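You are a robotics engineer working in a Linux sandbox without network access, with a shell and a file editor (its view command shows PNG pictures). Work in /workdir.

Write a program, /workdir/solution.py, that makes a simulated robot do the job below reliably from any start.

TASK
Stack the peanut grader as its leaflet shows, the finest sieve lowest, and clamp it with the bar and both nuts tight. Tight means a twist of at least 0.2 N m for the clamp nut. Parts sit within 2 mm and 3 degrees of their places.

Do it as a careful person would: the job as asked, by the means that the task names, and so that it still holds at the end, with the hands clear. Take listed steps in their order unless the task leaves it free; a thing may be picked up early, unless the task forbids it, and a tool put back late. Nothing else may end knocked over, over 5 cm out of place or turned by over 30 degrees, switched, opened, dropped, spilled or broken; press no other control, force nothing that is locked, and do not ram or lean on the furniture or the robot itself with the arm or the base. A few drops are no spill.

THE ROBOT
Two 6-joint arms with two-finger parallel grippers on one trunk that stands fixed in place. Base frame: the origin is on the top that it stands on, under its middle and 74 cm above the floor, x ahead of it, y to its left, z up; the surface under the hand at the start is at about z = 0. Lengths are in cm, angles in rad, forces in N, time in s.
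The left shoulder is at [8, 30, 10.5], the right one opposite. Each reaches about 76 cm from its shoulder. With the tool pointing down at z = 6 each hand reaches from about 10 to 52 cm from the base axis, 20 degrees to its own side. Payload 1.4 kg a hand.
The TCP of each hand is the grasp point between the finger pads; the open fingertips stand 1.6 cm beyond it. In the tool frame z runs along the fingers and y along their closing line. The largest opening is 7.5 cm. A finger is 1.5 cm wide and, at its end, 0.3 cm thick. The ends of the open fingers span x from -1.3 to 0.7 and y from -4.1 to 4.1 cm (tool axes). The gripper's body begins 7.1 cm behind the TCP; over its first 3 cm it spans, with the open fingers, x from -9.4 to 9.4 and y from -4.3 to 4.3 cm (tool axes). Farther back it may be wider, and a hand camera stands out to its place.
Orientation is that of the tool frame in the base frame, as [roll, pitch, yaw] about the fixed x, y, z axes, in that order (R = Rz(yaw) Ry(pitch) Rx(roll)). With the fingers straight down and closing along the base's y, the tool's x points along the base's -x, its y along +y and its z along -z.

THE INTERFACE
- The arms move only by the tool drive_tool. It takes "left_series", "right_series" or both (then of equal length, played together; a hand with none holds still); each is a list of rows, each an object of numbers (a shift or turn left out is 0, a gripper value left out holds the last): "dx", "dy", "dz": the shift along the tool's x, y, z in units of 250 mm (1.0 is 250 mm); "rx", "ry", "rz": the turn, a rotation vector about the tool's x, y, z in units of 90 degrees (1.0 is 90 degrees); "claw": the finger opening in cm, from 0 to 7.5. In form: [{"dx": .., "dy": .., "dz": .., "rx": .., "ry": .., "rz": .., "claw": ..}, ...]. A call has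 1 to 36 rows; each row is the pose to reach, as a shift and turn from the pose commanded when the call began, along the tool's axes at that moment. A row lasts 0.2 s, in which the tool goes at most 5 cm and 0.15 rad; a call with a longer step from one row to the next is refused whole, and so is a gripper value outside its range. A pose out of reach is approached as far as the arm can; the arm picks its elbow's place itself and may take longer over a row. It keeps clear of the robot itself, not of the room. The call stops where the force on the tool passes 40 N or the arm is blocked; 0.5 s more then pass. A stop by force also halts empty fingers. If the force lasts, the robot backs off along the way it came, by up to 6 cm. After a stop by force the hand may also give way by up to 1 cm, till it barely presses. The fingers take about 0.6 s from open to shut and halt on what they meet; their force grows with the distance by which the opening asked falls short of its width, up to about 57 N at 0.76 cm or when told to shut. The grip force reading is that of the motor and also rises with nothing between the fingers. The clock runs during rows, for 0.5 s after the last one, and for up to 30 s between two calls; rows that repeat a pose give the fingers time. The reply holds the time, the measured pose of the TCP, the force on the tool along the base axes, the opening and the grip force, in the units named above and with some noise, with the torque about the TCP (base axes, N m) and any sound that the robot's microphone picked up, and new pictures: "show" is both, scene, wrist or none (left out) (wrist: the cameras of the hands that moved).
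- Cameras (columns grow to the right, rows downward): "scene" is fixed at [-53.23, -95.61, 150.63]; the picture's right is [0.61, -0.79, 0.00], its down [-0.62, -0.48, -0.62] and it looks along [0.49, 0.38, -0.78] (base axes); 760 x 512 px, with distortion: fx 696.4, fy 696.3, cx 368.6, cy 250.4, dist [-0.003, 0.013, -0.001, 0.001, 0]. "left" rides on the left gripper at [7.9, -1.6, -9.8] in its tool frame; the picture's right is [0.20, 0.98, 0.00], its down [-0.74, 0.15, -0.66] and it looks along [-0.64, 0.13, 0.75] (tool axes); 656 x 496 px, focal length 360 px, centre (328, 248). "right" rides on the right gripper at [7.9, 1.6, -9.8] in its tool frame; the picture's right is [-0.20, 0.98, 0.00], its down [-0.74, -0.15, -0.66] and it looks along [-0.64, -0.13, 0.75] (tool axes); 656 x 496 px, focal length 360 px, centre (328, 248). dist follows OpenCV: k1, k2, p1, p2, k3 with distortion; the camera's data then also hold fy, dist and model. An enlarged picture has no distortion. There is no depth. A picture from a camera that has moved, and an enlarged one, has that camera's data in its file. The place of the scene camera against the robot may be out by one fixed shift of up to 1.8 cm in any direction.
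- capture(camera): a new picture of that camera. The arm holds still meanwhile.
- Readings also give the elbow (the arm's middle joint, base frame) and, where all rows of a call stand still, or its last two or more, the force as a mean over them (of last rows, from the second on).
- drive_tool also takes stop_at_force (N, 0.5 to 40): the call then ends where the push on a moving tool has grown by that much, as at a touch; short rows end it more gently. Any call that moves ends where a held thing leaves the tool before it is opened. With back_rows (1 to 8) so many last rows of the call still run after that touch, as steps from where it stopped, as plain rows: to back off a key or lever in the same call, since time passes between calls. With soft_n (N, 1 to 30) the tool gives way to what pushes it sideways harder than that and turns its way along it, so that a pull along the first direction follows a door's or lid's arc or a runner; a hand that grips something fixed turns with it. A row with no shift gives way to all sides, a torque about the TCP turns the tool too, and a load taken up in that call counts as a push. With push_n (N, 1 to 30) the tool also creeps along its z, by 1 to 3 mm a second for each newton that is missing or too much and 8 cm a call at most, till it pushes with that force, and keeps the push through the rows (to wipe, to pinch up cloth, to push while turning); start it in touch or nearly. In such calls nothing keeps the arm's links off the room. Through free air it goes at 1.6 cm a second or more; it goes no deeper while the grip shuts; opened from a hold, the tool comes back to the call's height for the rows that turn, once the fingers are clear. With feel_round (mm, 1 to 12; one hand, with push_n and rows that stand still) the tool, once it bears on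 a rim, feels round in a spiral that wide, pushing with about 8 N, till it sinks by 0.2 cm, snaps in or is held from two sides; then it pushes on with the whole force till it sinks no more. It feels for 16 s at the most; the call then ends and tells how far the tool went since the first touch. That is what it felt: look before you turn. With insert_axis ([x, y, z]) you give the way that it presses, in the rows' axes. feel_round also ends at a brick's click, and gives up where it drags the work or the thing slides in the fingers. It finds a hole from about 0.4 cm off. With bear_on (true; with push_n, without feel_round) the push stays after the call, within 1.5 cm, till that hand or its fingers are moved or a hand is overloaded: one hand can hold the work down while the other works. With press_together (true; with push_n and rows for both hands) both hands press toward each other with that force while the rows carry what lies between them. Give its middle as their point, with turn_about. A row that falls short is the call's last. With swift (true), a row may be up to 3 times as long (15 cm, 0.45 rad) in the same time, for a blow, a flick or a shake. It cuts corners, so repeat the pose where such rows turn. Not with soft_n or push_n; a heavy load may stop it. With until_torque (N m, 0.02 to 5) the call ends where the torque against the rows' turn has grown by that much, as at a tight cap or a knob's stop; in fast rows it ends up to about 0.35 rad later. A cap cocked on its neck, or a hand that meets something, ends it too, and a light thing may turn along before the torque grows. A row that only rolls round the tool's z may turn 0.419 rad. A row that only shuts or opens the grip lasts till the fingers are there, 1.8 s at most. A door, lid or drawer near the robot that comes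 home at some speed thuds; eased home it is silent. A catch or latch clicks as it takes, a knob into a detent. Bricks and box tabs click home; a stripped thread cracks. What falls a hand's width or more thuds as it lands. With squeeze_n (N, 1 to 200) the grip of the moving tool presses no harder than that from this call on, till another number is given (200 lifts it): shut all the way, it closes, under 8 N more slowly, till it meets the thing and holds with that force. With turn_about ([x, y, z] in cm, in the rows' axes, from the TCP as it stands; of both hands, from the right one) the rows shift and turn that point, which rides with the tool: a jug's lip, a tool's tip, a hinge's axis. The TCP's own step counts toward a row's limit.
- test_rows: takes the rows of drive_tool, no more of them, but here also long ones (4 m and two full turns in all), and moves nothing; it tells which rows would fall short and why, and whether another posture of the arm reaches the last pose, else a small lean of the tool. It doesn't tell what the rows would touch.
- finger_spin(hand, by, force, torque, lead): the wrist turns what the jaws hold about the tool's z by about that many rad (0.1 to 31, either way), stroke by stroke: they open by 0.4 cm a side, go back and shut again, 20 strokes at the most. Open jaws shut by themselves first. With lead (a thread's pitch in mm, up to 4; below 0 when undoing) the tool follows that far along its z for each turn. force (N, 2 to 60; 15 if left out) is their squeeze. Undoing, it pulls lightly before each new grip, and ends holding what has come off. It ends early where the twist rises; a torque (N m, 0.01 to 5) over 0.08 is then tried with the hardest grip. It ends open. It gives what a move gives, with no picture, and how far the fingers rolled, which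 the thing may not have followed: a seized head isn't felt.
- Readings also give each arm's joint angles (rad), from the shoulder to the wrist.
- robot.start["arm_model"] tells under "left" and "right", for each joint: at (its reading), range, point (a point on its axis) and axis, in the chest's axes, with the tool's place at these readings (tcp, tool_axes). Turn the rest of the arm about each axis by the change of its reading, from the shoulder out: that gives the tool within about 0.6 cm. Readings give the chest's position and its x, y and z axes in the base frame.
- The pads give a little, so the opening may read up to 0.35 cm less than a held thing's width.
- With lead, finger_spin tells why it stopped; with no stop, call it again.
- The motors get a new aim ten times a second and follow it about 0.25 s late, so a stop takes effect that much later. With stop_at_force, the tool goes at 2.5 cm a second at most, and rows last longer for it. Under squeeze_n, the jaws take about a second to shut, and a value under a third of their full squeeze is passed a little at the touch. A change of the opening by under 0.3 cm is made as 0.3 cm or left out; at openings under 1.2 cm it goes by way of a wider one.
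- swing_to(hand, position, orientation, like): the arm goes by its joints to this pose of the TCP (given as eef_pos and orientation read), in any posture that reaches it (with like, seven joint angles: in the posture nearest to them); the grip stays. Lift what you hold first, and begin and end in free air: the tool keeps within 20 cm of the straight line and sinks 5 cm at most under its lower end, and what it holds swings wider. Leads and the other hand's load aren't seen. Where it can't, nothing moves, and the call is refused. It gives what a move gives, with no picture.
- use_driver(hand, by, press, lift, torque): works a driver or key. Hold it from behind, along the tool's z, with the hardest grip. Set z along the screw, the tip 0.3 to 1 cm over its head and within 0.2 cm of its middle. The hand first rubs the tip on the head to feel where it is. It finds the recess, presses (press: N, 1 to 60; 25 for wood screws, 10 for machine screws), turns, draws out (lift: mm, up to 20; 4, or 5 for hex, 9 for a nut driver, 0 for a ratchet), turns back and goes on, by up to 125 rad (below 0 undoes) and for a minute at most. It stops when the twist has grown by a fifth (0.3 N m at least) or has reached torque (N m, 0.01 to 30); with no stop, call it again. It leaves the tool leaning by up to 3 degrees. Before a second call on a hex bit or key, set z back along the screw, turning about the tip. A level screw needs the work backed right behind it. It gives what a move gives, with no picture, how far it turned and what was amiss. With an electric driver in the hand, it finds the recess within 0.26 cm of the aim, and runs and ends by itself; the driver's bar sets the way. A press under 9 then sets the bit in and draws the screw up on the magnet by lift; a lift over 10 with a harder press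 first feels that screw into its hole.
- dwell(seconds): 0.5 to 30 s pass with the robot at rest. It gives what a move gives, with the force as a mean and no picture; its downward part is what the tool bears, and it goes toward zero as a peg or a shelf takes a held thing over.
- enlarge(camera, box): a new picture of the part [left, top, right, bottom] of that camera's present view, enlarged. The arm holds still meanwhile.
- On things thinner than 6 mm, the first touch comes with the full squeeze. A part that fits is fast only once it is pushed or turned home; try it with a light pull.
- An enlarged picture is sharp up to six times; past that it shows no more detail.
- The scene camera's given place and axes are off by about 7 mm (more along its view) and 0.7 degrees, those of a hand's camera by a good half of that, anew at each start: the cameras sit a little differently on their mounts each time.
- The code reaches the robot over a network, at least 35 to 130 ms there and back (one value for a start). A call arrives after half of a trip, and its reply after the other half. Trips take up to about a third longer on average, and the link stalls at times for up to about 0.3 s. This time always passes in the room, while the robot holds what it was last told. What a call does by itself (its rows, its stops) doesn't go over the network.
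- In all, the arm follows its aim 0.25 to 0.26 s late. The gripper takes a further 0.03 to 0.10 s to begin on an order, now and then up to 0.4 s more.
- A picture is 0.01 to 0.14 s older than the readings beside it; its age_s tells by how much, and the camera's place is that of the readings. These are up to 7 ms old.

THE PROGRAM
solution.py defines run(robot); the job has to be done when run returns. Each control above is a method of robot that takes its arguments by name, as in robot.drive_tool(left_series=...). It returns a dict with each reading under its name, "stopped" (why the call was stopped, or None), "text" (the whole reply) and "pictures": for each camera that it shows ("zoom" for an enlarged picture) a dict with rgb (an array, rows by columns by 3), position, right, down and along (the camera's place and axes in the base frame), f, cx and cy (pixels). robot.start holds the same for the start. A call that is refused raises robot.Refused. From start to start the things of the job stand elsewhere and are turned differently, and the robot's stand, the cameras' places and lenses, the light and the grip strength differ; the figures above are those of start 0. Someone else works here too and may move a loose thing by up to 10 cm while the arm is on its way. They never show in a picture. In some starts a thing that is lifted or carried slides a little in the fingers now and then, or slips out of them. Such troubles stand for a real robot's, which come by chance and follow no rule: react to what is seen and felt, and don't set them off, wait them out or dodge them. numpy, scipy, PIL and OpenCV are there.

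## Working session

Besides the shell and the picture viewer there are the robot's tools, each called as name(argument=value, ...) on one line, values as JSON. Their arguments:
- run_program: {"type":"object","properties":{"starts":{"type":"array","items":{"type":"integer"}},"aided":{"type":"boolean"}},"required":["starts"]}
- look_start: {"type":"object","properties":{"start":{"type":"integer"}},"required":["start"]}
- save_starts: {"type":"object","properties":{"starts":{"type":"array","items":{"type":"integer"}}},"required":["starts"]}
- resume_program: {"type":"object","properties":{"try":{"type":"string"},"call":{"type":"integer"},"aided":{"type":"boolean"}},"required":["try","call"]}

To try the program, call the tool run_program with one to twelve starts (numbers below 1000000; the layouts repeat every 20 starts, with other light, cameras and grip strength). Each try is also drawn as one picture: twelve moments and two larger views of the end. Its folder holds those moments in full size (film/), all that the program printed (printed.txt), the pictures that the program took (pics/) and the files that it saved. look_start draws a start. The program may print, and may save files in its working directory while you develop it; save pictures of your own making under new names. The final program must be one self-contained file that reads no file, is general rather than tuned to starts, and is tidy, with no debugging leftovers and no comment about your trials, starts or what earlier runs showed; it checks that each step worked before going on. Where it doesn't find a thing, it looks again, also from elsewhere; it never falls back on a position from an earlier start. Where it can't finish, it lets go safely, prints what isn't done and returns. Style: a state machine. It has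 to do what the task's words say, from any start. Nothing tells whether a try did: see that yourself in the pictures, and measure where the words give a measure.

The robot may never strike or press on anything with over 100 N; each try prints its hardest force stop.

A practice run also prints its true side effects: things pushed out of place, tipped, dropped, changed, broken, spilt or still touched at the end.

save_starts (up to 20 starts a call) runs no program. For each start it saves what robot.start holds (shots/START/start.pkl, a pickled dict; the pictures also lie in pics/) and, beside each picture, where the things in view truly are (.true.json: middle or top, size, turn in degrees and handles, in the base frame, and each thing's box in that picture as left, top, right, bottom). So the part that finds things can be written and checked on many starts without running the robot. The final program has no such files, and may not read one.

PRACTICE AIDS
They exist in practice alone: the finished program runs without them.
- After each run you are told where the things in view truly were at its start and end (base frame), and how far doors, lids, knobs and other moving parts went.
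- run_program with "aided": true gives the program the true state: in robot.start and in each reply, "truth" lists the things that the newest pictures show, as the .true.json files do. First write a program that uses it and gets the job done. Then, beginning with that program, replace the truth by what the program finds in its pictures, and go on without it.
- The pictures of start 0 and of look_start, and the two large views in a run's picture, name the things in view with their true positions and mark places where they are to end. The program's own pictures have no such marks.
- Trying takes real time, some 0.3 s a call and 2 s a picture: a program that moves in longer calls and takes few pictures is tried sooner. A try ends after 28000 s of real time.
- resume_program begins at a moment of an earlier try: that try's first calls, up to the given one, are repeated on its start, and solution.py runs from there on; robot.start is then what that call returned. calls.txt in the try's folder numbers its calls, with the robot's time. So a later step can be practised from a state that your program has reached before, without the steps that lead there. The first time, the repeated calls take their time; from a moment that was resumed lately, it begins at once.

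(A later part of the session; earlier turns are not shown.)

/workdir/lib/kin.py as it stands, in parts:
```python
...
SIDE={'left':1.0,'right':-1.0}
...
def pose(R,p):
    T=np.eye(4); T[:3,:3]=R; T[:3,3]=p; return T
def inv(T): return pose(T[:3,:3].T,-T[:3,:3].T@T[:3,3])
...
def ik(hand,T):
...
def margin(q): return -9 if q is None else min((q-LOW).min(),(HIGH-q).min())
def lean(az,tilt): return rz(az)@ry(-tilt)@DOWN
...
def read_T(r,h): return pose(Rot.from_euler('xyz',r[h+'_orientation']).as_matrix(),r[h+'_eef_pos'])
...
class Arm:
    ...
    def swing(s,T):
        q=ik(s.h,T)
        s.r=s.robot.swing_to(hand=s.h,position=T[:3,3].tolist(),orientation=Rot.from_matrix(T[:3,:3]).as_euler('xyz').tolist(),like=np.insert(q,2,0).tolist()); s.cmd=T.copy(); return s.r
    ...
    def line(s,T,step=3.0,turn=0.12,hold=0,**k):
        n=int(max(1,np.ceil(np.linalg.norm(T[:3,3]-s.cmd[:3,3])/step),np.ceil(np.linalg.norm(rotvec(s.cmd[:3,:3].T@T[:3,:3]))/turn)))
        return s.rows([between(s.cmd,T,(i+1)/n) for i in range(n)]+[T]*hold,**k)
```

```bash
cd /workdir; head -20 runs/003_start4/printed.txt | cut -c1-130
```

```text
q0 [ 0.    -0.065  1.719  0.937  1.571 -0.   ] [ 0.007  0.016 -0.023  0.054 -0.011  0.   ]
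dwell [ 0.007  0.016 -0.021  0.03  -0.011  0.002]
dwell [ 0.007  0.016 -0.019  0.028 -0.011  0.002]
dwell [ 0.005  0.016 -0.019  0.028 -0.011  0.002]
0.005 [  5.     15.818  17.047  27.636 -10.796   2.   ] [3.3, 1.3, 4.0] [0.03, 0.14, 0.05] [0.01 0.01 0.01]
0.010 [ 7.    15.818 19.047 27.636 -8.796  2.   ] [0.8, 0.0, 1.2] [0.06, 0.02, 0.05] [-0.03  0.04 -0.06]
0.015 [10.    15.818 19.047 27.636 -4.796  2.   ] [1.2, -0.4, 1.1] [0.05, 0.06, 0.12] [-0.03  0.03 -0.06]
0.020 [10.    15.818 19.047 27.636 -3.796  2.   ] [0.7, 0.0, 1.2] [0.05, 0.11, 0.09] [-0.02  0.05 -0.07]
0.025 [12.    17.818 19.047 29.636  3.204  3.   ] [-2.7, -2.1, -2.1] [0.07, 0.0, 0.13] [0.01 0.01 0.01]
0.030 [21.    17.818 19.047 29.636 12.204 12.   ] [-4.1, -1.8, -2.5] [0.03, -0.01, 0.11] [ 0.04 -0.02  0.01]
0.035 [26.    20.818 19.047 29.636 17.204 21.   ] [-4.8, -1.0, -3.6] [0.05, -0.02, 0.11] [ 0.02 -0.03  0.05]
0.040 [28.    20.818 21.047 29.636 19.204 24.   ] [-3.4, -1.4, -3.2] [0.05, -0.03, 0.11] [-0.02  0.   -0.02]
0.045 [37.    26.818 21.047 29.636 28.204 28.   ] [-6.2, -1.2, -4.7] [0.03, -0.1, 0.11] [-0.01  0.01 -0.02]
0.050 [38.    27.818 21.047 29.636 31.204 31.   ] [-5.9, -2.1, -4.7] [0.02, -0.08, 0.15] [ 0.01  0.01 -0.01]
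0.055 [42.    38.818 30.047 31.636 33.204 40.   ] [-5.4, -1.4, -4.8] [0.02, -0.11, 0.16] [ 0.01  0.01 -0.04]
0.060 [51.    40.818 33.047 32.636 40.204 42.   ] [-5.4, -1.4, -3.9] [0.02, -0.12, 0.12] [ 0.02 -0.01  0.04]
0.055 [51.    41.818 33.047 32.636 40.204 45.   ] [-5.6, -1.2, -5.6] [0.04, -0.13, 0.1] [-0.01 -0.04 -0.  ]
0.050 [49.    41.818 33.047 32.636 40.204 44.   ] [-3.2, -0.5, -2.3] [0.07, -0.08, 0.06] [0.   0.01 0.01]
0.045 [45.    41.818 33.047 32.636 40.204 44.   ] [-3.4, -0.5, -2.5] [0.04, -0.07, 0.07] [0.01 0.05 0.02]
0.040 [45.    41.818 33.047 32.636 38.204 44.   ] [-0.4, 0.7, -1.2] [0.03, -0.07, -0.03] [ 0.01 -0.01  0.03]
```

```bash
cd /workdir; cat > solution.py <<'EOF'
import sys,pickle; sys.path.insert(0,'/workdir/lib')
from kin import *
def run(robot):
    np.set_printoptions(precision=3,suppress=True,linewidth=200)
    log=[]
    A={h:Arm(robot,h) for h in SIDE}
    def snap(h,box=None):
        r=robot.capture(camera=h) if box is None else robot.enlarge(camera=h,box=box)
        p=r['pictures'][h if box is None else 'zoom']
        log.append(dict(hand=h,pic=p,q=A[h].q,T=A[h].T,cmd=A[h].cmd,box=box,open=A[h].r[h+'_opening'],f=A[h].r[h+'_wrist_force'],tq=A[h].r[h+'_wrist_torque'],n=len(log)))
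    def go(h,p,tilt,az=None):
        if az is None: az=np.arctan2(p[1]-30*SIDE[h],p[0]-6)
        T=pose(lean(az,np.radians(tilt)),p)
        if margin(ik(h,T))<0.02: print('skip',h,p,tilt); return False
        A[h].line(T,hold=2); return True
    R='right';L='left'
    go(R,[36,-30,13],5)
    for p,t in [([49.5,-29.6,9],15),([48,-25,9],12),([45,-17,7],5),([46.2,-16.4,5],5),([38,-22,10],5),([26.7,-35.6,9],-10),([25,-33,8],10),([21,-18,9],-10),([20,-19,9],15),([20,-6,9],-10),([22,-5,7],0),([26,-9,10],0),([30,-12,12],5),([30,-14,17],15),([32,-12,23],25)]:
        if go(R,p,t): snap(R)
    snap(R,[200,130,460,330])
    go(R,[28,-16,20],25); go(R,[24,-10,14],20,az=0.3)
    for p,t in [([51,30,9],18),([36,28,9],0),([22,30,7],-10),([22,17,9],-10),([28,12,12],5),([29,10,18],20),([30,10,24],28)]:
        if go(L,p,t): snap(L)
    go(L,[20,22,16],30,az=-1.0); go(L,[22,10,14],40,az=-1.4); snap(L)
    go(R,[24,-10,14],0,az=1.57); snap(L); snap(R)
    A[R].line(A[R].cmd,claw=0,hold=4); snap(L); snap(R)
    go(R,[22,-10,14],0,az=0); snap(L)
    A[R].line(A[R].cmd,claw=3,hold=4); snap(L); snap(R)
    A[R].line(A[R].cmd,claw=7.5,hold=4); snap(L)
    pickle.dump(log,open('log.pkl','wb'))
EOF
```

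```text
(no output)
```

run_program(starts=[4])

```text
start 4: the program ran to its end; ended at 68 s after 64 calls; force stops 0; side effects: none; picture: runs/004_start4/film.png
truly, at the start (base frame, cm): grader stand middle [37.0, 0.0, 11.4], turned -90.0 degrees; catch pan middle [20.8, -17.5, 2.9], turned 94.0 degrees; blue sieve middle [51.4, 30.0, 2.9], turned -151.0 degrees; green sieve middle [49.5, -29.6, 2.9], turned -153.0 degrees; yellow sieve middle [21.8, 16.5, 2.9], turned 165.0 degrees; red sieve middle [36.0, 28.2, 2.9], turned -167.0 degrees; grader lid middle [26.7, -35.6, 2.6], turned 82.0 degrees; clamp bar middle [19.8, -4.2, 1.8], turned -43.0 degrees; clamp nut middle [21.9, 30.2, 1.9], turned 135.0 degrees; clamp nut middle [46.2, -16.4, 1.9], turned 38.0 degrees; peanut grader board middle [37.0, 0.0, 0.6], turned -90.0 degrees; peanut grader leaflet middle [64.2, 0.0, 13.3], turned -90.0 degrees
truly, at the end (base frame, cm): grader stand middle [37.0, 0.0, 11.4], turned -90.0 degrees; catch pan middle [20.8, -17.5, 2.9], turned 94.0 degrees; blue sieve middle [51.4, 30.0, 2.9], turned -151.0 degrees; green sieve middle [49.5, -29.6, 2.9], turned -153.0 degrees; yellow sieve middle [21.8, 16.5, 2.9], turned 165.0 degrees; red sieve middle [36.0, 28.2, 2.9], turned -167.0 degrees; grader lid middle [26.7, -35.6, 2.6], turned 82.0 degrees; clamp bar middle [19.8, -4.2, 1.8], turned -43.0 degrees; clamp nut middle [21.9, 30.2, 1.9], turned 135.0 degrees; clamp nut middle [46.2, -16.4, 1.9], turned 38.0 degrees; peanut grader board middle [37.0, 0.0, 0.6], turned -90.0 degrees; peanut grader leaflet middle [64.2, 0.0, 13.3], turned -90.0 degrees
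```

```bash
cd /workdir; cat runs/004_start4/printed.txt; cat > lib/vw.py <<'EOF'
import numpy as np, cv2
def sheet(ims,path,cols=3,scale=1.0,labels=None):
    ims=[cv2.resize(np.ascontiguousarray(i),None,fx=scale,fy=scale,interpolation=cv2.INTER_AREA if scale<1 else cv2.INTER_CUBIC) for i in ims]
    h=max(i.shape[0] for i in ims); w=max(i.shape[1] for i in ims); rows=(len(ims)+cols-1)//cols
    M=np.zeros((rows*h,cols*w,3),np.uint8)
    for k,i in enumerate(ims):
        if i.ndim==2: i=np.dstack([i]*3)
        i=i.copy()
        if labels is not None:
            cv2.putText(i,str(labels[k]),(4,16),0,0.5,(0,0,0),3); cv2.putText(i,str(labels[k]),(4,16),0,0.5,(255,255,0),1)
        M[k//cols*h:k//cols*h+i.shape[0],k%cols*w:k%cols*w+i.shape[1]]=i
    cv2.imwrite(path,M[...,::-1])
EOF
cd lib; python3 -c "
import pickle; from vw import *
L=pickle.load(open('../runs/004_start4/log.pkl','rb')); print(len(L))
sheet([l['pic']['rgb'] for l in L[:16]],'../view/a.png',4,0.6,list(range(16)))
sheet([l['pic']['rgb'] for l in L[16:]],'../view/b.png',4,0.6,list(range(16,len(L))))
"
```

```text
32
```

View /workdir/view/a.png

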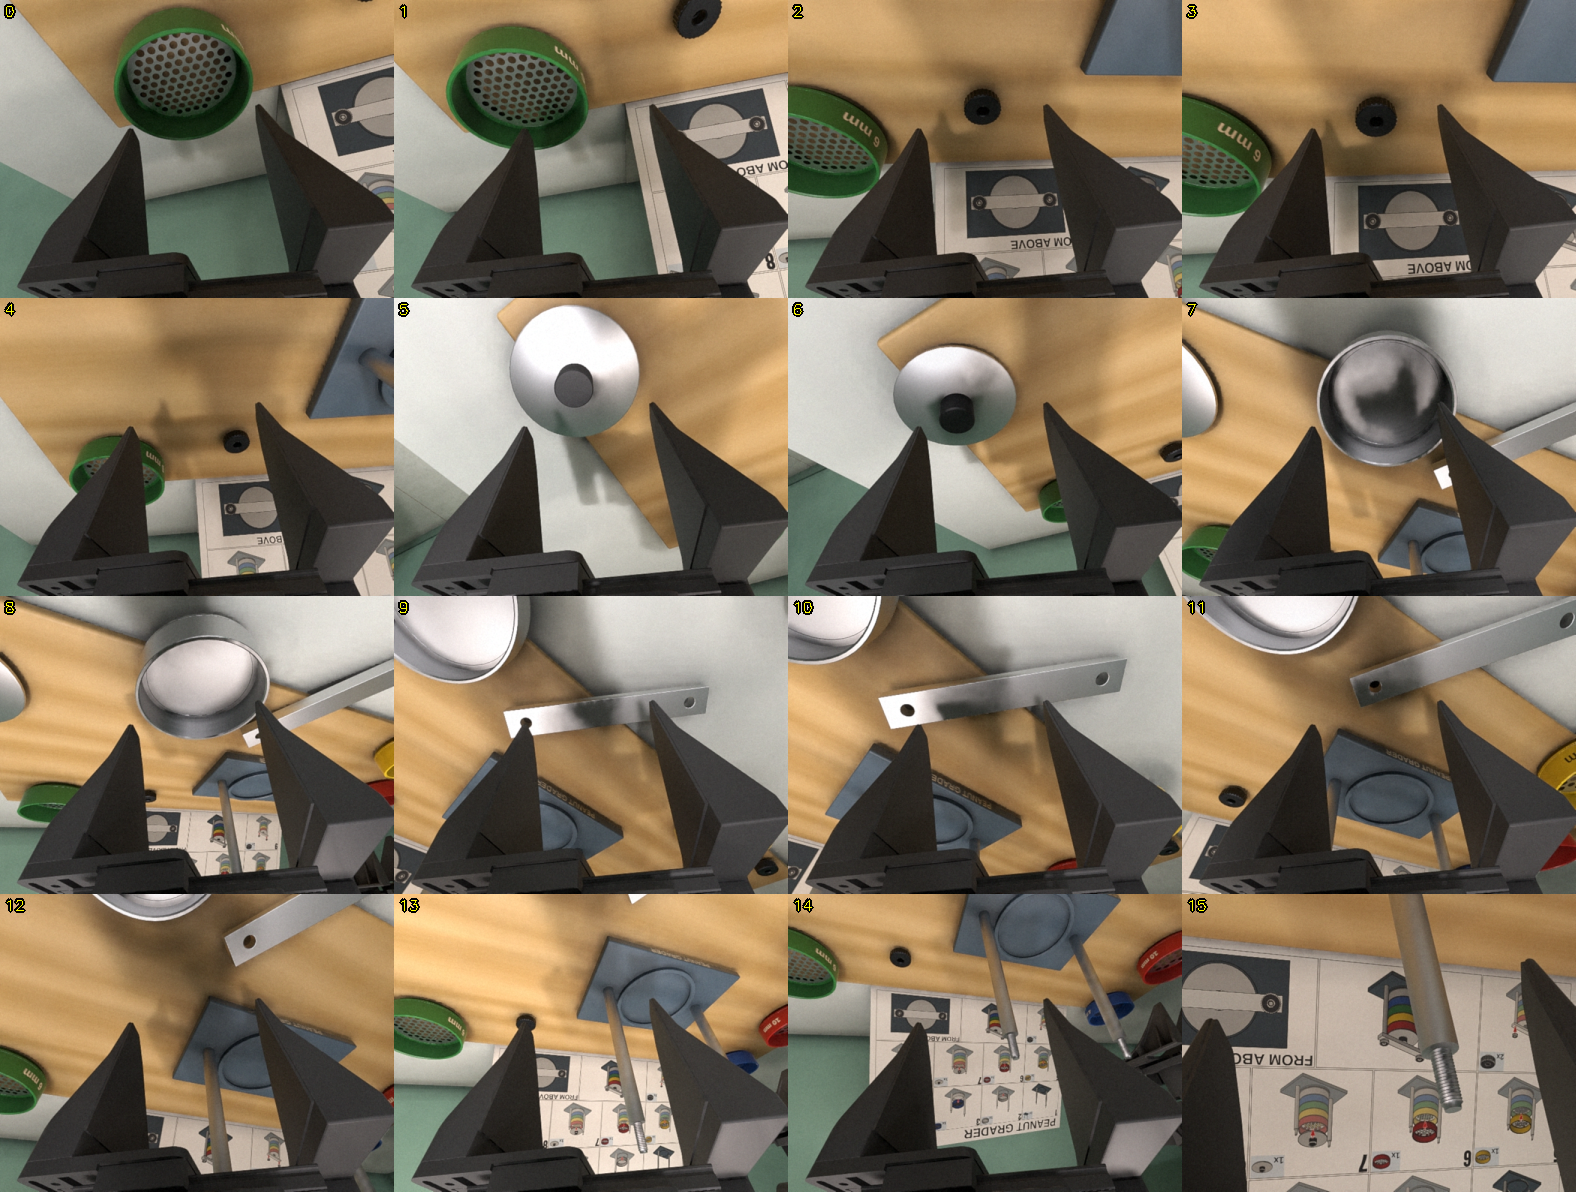

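View /workdir/view/b.png

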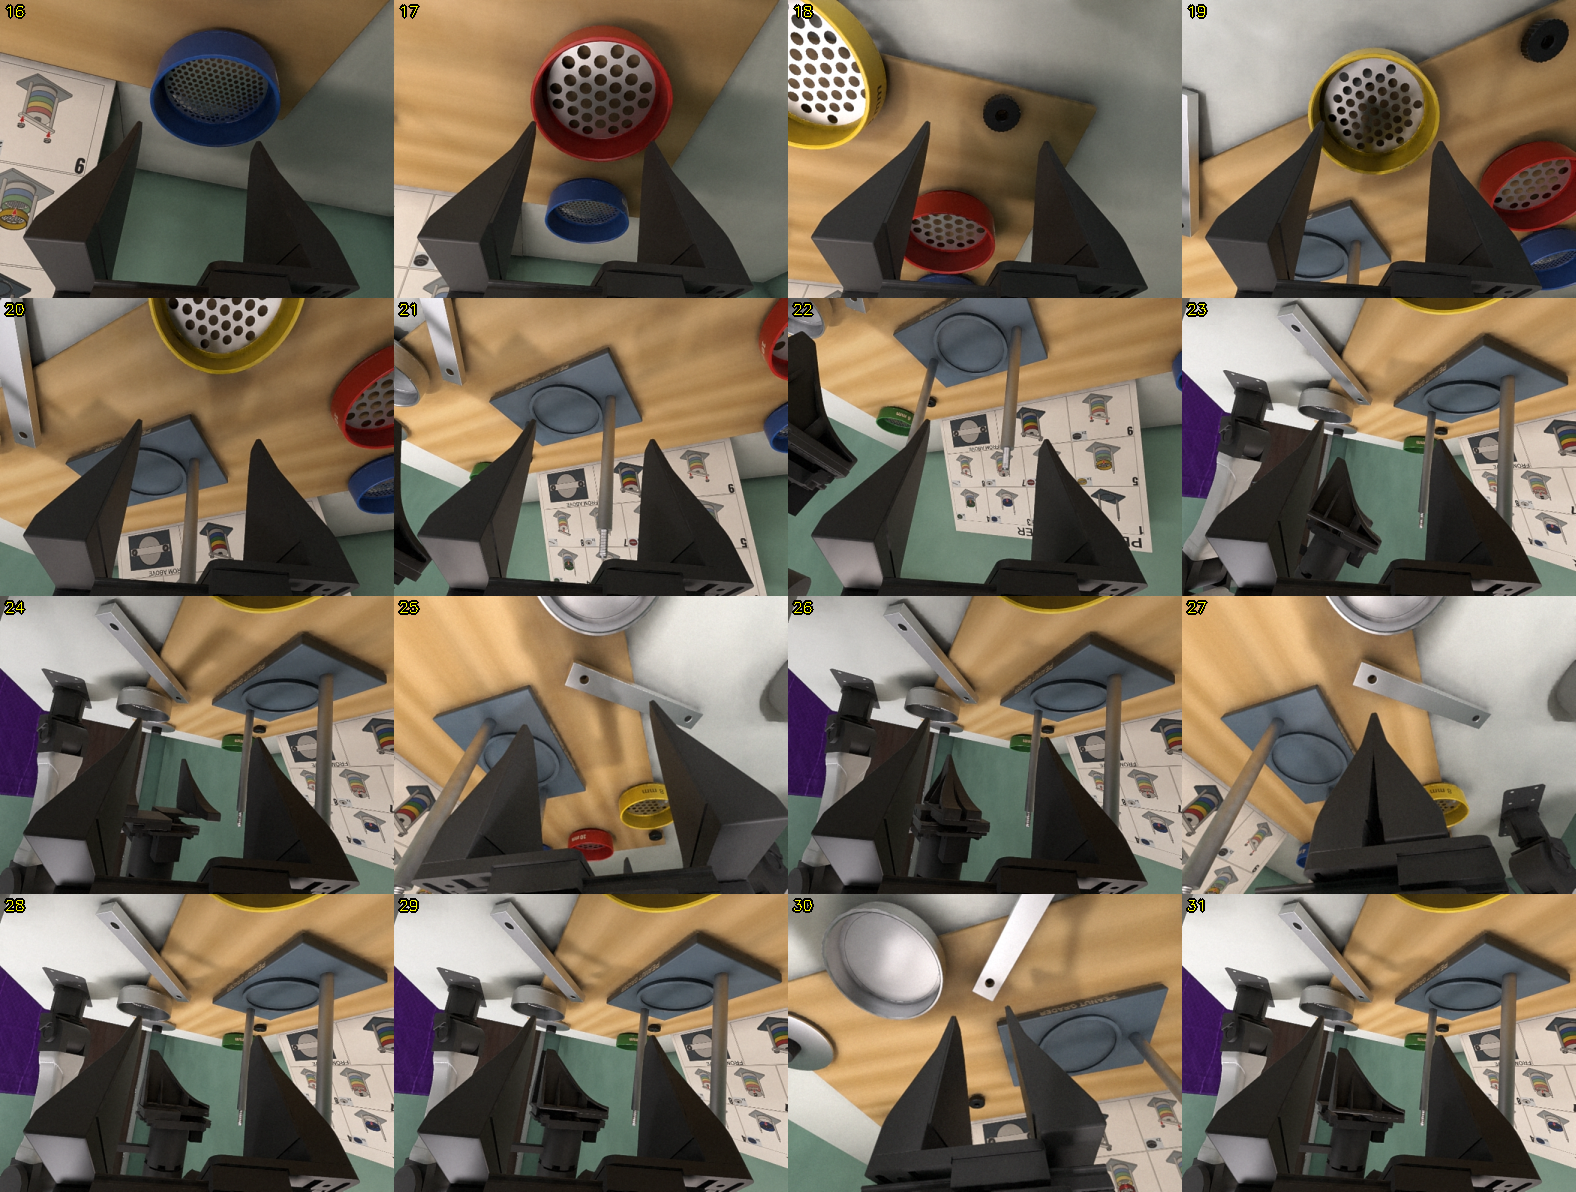

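```bash
cd /workdir; cat > solution.py <<'EOF'
import sys,pickle; sys.path.insert(0,'/workdir/lib')
from kin import *
def run(robot):
    np.set_printoptions(precision=3,suppress=True,linewidth=200)
    log=[]
    A={h:Arm(robot,h) for h in SIDE}
    c=robot.start['pictures']['scene']
    def snap(h,cam,box=None):
        r=robot.capture(camera=cam) if box is None else robot.enlarge(camera=cam,box=box)
        p=r['pictures'][cam if box is None else 'zoom']
        log.append(dict(hand=h,cam=cam,pic=p,q=A[h].q,T=A[h].T,cmd=A[h].cmd,box=box,open=A[h].r[h+'_opening'],n=len(log)))
    def sc(h):
        T=A[h].T; p=T[:3,3]-9*T[:3,2]-2*T[:3,0]-c['position']; d=p@c['along']
        u=c['cx']+c['f']*(p@c['right'])/d; v=c['cy']+c['f']*(p@c['down'])/d; w=c['f']*21/d
        snap(h,'scene',[int(u-w),int(v-w*0.674),int(u+w),int(v+w*0.674)])
    R='right'
    A[R].line(pose(lean(0,0.4),[30,-28,20]))
    p=np.array([22,6,20.]); view=p-[0,8,0]-c['position']; view/=np.linalg.norm(view)
    z=np.array([0,1.,0]); z-=view*(z@view); z/=np.linalg.norm(z)
    for name,Rm in [('x',np.column_stack([view,np.cross(z,view),z])),('y',np.column_stack([np.cross(view,z),view,z])),('y2',np.column_stack([np.cross(-view,z),-view,z]))]:
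        T=pose(Rm,p); q=ik(R,T); print(name,q,margin(q))
        if margin(q)<0: continue
        A[R].swing(T); A[R].line(T,hold=3,claw=7.5); sc(R); snap(R,R)
        A[R].line(T,hold=3,claw=3.0); snap(R,R)
        A[R].line(T,hold=3,claw=0); sc(R); snap(R,R)
    pickle.dump(log,open('log.pkl','wb'))
EOF
```

```text
(no output)
```

run_program(starts=[9])

```text
start 9: the program ran to its end; ended at 14 s after 19 calls; force stops 0; side effects: none; picture: runs/005_start9/film.png
truly, at the start (base frame, cm): grader stand middle [43.3, -3.4, 11.4], turned 5.0 degrees; catch pan middle [28.5, -17.0, 2.9], turned -90.0 degrees; blue sieve middle [45.0, 30.5, 2.9], turned -90.0 degrees; green sieve middle [50.2, -30.4, 2.9], turned 28.0 degrees; yellow sieve middle [32.1, 21.2, 2.9], turned -169.0 degrees; red sieve middle [30.8, 37.4, 2.9], turned -173.0 degrees; grader lid middle [29.4, -30.4, 2.6], turned 36.0 degrees; clamp bar middle [13.0, -9.5, 0.6], turned -87.0 degrees; clamp nut middle [54.7, 30.8, 1.3], turned 149.0 degrees; clamp nut middle [39.5, -23.7, 1.9], turned 9.0 degrees; peanut grader board middle [37.0, 0.0, 0.6], turned -90.0 degrees; peanut grader leaflet middle [64.2, 0.0, 13.3], turned -90.0 degrees
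truly, at the end (base frame, cm): grader stand middle [43.3, -3.4, 11.4], turned 5.0 degrees; catch pan middle [28.5, -17.0, 2.9], turned -90.0 degrees; blue sieve middle [45.0, 30.5, 2.9], turned -90.0 degrees; green sieve middle [50.2, -30.4, 2.9], turned 28.0 degrees; yellow sieve middle [32.1, 21.2, 2.9], turned -169.0 degrees; red sieve middle [30.8, 37.4, 2.9], turned -173.0 degrees; grader lid middle [29.4, -30.4, 2.6], turned 36.0 degrees; clamp bar middle [13.0, -9.5, 0.6], turned -87.0 degrees; clamp nut middle [54.7, 30.8, 1.3], turned 149.0 degrees; peanut grader board middle [37.0, 0.0, 0.6], turned -90.0 degrees; peanut grader leaflet middle [64.2, 0.0, 13.3], turned -90.0 degrees
x [ 0.98  -0.328  2.594 -0.659  1.003 -0.632] 0.45959813078849177
y [ 1.016 -0.147  2.773 -1.019  1.038 -2.202] -0.1425323827017233
y2 [ 0.789 -0.133  2.499 -0.753  0.811  0.929] 0.5545416380393755
```

```bash
cd /workdir/lib; cat ../runs/005_start9/printed.txt; python3 -c "
import pickle; from vw import *; from kin import *
L=pickle.load(open('../runs/005_start9/log.pkl','rb')); print(len(L),[l['open'] for l in L])
ims=[]
for k,l in enumerate([l for l in L if l['cam']=='scene']):
    c=l['pic']; im=(255*(c['rgb']/255.)**0.55).astype(np.uint8).copy(); T=l['T']
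    def pr(p):
        p=T[:3,:3]@p+T[:3,3]-c['position']; d=p@c['along']; return (int(c['cx']+c['f']*(p@c['right'])/d),int(c['cy']+c['f']*(p@c['down'])/d))
    for a in range(-10,11,2):
        for z in range(-20,3,2):
            p=np.array([-2,a,z] if k<2 else [a,0,z],float); cv2.circle(im,pr(p),1 if a*z else 2,(255,0,0) if a*z else (0,255,255),-1)
    ims.append(im)
sheet(ims[:4],'../view/a.png',2,1.0)
"
```

```text
x [ 0.98  -0.328  2.594 -0.659  1.003 -0.632] 0.45959813078849177
y [ 1.016 -0.147  2.773 -1.019  1.038 -2.202] -0.1425323827017233
y2 [ 0.789 -0.133  2.499 -0.753  0.811  0.929] 0.5545416380393755
10 [7.51, 7.51, 3.03, 0.0, 0.0, 7.44, 7.44, 3.0, 0.0, 0.0]
```

View /workdir/view/a.png

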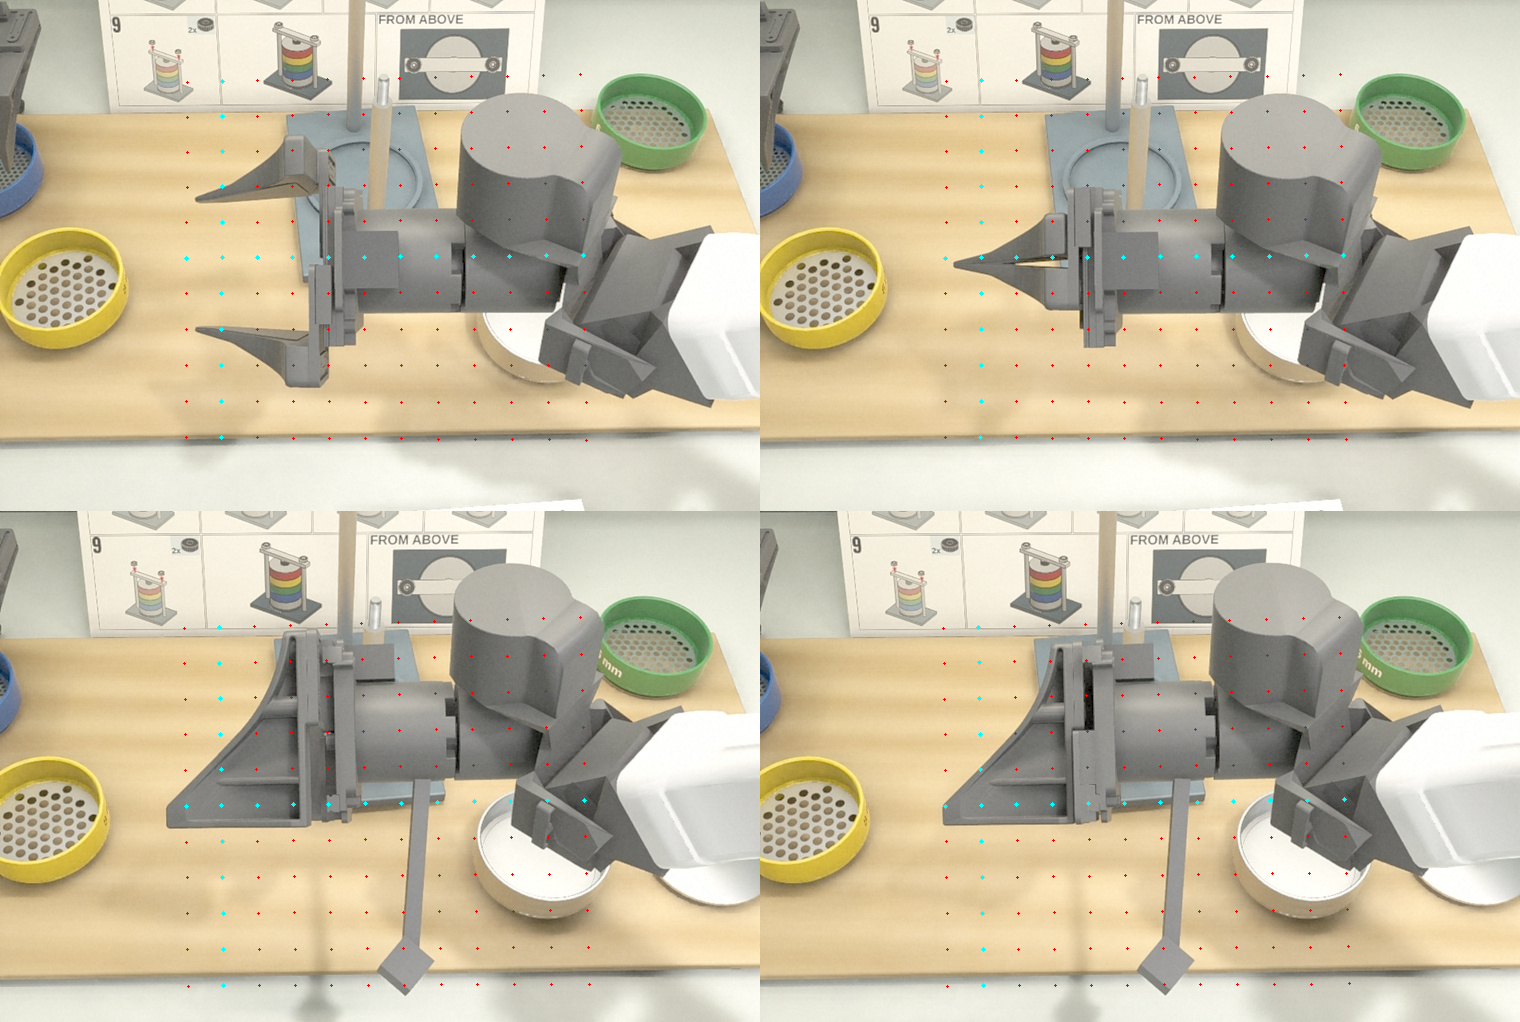

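```bash
cd /workdir/lib; python3 -c "
import pickle,numpy as np
from kin import *
for i in range(20):
    s=pickle.load(open(f'../shots/{i}/start.pkl','rb'))
    o=[]
    for h in ('left','right'):
        c=s['pictures'][h]; C=inv(read_T(s,h))@pose(np.column_stack([c['right'],c['down'],c['along']]),c['position'])
        o.append((c['f'],c['rgb'].shape[:2],c.get('dist'),np.round(C[:3,3],2).tolist(),np.round(C[:3,2],3).tolist()))
    if i<4 or i>17: print(i,o,s['pictures']['scene'].get('model'),s['pictures']['scene'].get('dist'))
    else: print(i,o[0][0],o[1][0],o[0][2],s['pictures']['scene'].get('model'),s['pictures']['scene'].get('dist'))
"
python3 -c "
import pickle; from vw import *
L=pickle.load(open('../runs/004_start4/log.pkl','rb'))
g=lambda i,x,y,w=260,h=200:(255*(L[i]['pic']['rgb'][y:y+h,x:x+w]/255.)**0.7).astype(np.uint8)
sheet([g(1,80,30),g(8,210,20),g(6,150,60),g(3,200,100),g(15,300,190),g(13,290,60)],'../view/a.png',3,2.0)"
```

```text
0 [(360.1, (496, 656), None, [7.85, -1.66, -9.82], [-0.643, 0.133, 0.754]), (360.1, (496, 656), None, [7.82, 1.67, -9.71], [-0.643, -0.133, 0.754])] radial [-0.003  0.013 -0.001  0.001  0.   ]
1 [(360.1, (496, 656), None, [7.81, -1.62, -9.84], [-0.644, 0.133, 0.754]), (360.1, (496, 656), None, [7.88, 1.71, -9.73], [-0.643, -0.135, 0.754])] radial [-0.003  0.013 -0.001  0.001  0.   ]
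2 [(360.1, (496, 656), None, [7.9, -1.59, -9.82], [-0.644, 0.133, 0.754]), (360.1, (496, 656), None, [7.88, 1.6, -9.7], [-0.643, -0.133, 0.754])] radial [-0.003  0.013 -0.001  0.001  0.   ]
3 [(360.1, (496, 656), None, [7.8, -1.61, -9.83], [-0.644, 0.132, 0.754]), (360.1, (496, 656), None, [7.87, 1.71, -9.71], [-0.643, -0.134, 0.754])] radial [-0.003  0.013 -0.001  0.001  0.   ]
4 360.1 360.1 None radial [-0.003  0.013 -0.001  0.001  0.   ]
5 360.1 360.1 None radial [-0.003  0.013 -0.001  0.001  0.   ]
6 360.1 360.1 None radial [-0.003  0.013 -0.001  0.001  0.   ]
7 360.1 360.1 None radial [-0.003  0.013 -0.001  0.001  0.   ]
8 360.1 360.1 None radial [-0.003  0.013 -0.001  0.001  0.   ]
9 360.1 360.1 None radial [-0.003  0.013 -0.001  0.001  0.   ]
10 360.1 360.1 None radial [-0.003  0.013 -0.001  0.001  0.   ]
11 360.1 360.1 None radial [-0.003  0.013 -0.001  0.001  0.   ]
12 360.1 360.1 None radial [-0.003  0.013 -0.001  0.001  0.   ]
13 360.1 360.1 None radial [-0.003  0.013 -0.001  0.001  0.   ]
14 360.1 360.1 None radial [-0.003  0.013 -0.001  0.001  0.   ]
15 360.1 360.1 None radial [-0.003  0.013 -0.001  0.001  0.   ]
16 360.1 360.1 None radial [-0.003  0.013 -0.001  0.001  0.   ]
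17 360.1 360.1 None radial [-0.003  0.013 -0.001  0.001  0.   ]
18 [(360.1, (496, 656), None, [7.89, -1.64, -9.81], [-0.643, 0.134, 0.754]), (360.1, (496, 656), None, [7.84, 1.59, -9.74], [-0.643, -0.132, 0.754])] radial [-0.003  0.013 -0.001  0.001  0.   ]
19 [(360.1, (496, 656), None, [7.82, -1.59, -9.82], [-0.642, 0.134, 0.755]), (360.1, (496, 656), None, [7.92, 1.65, -9.73], [-0.642, -0.132, 0.755])] radial [-0.003  0.013 -0.001  0.001  0.   ]
```

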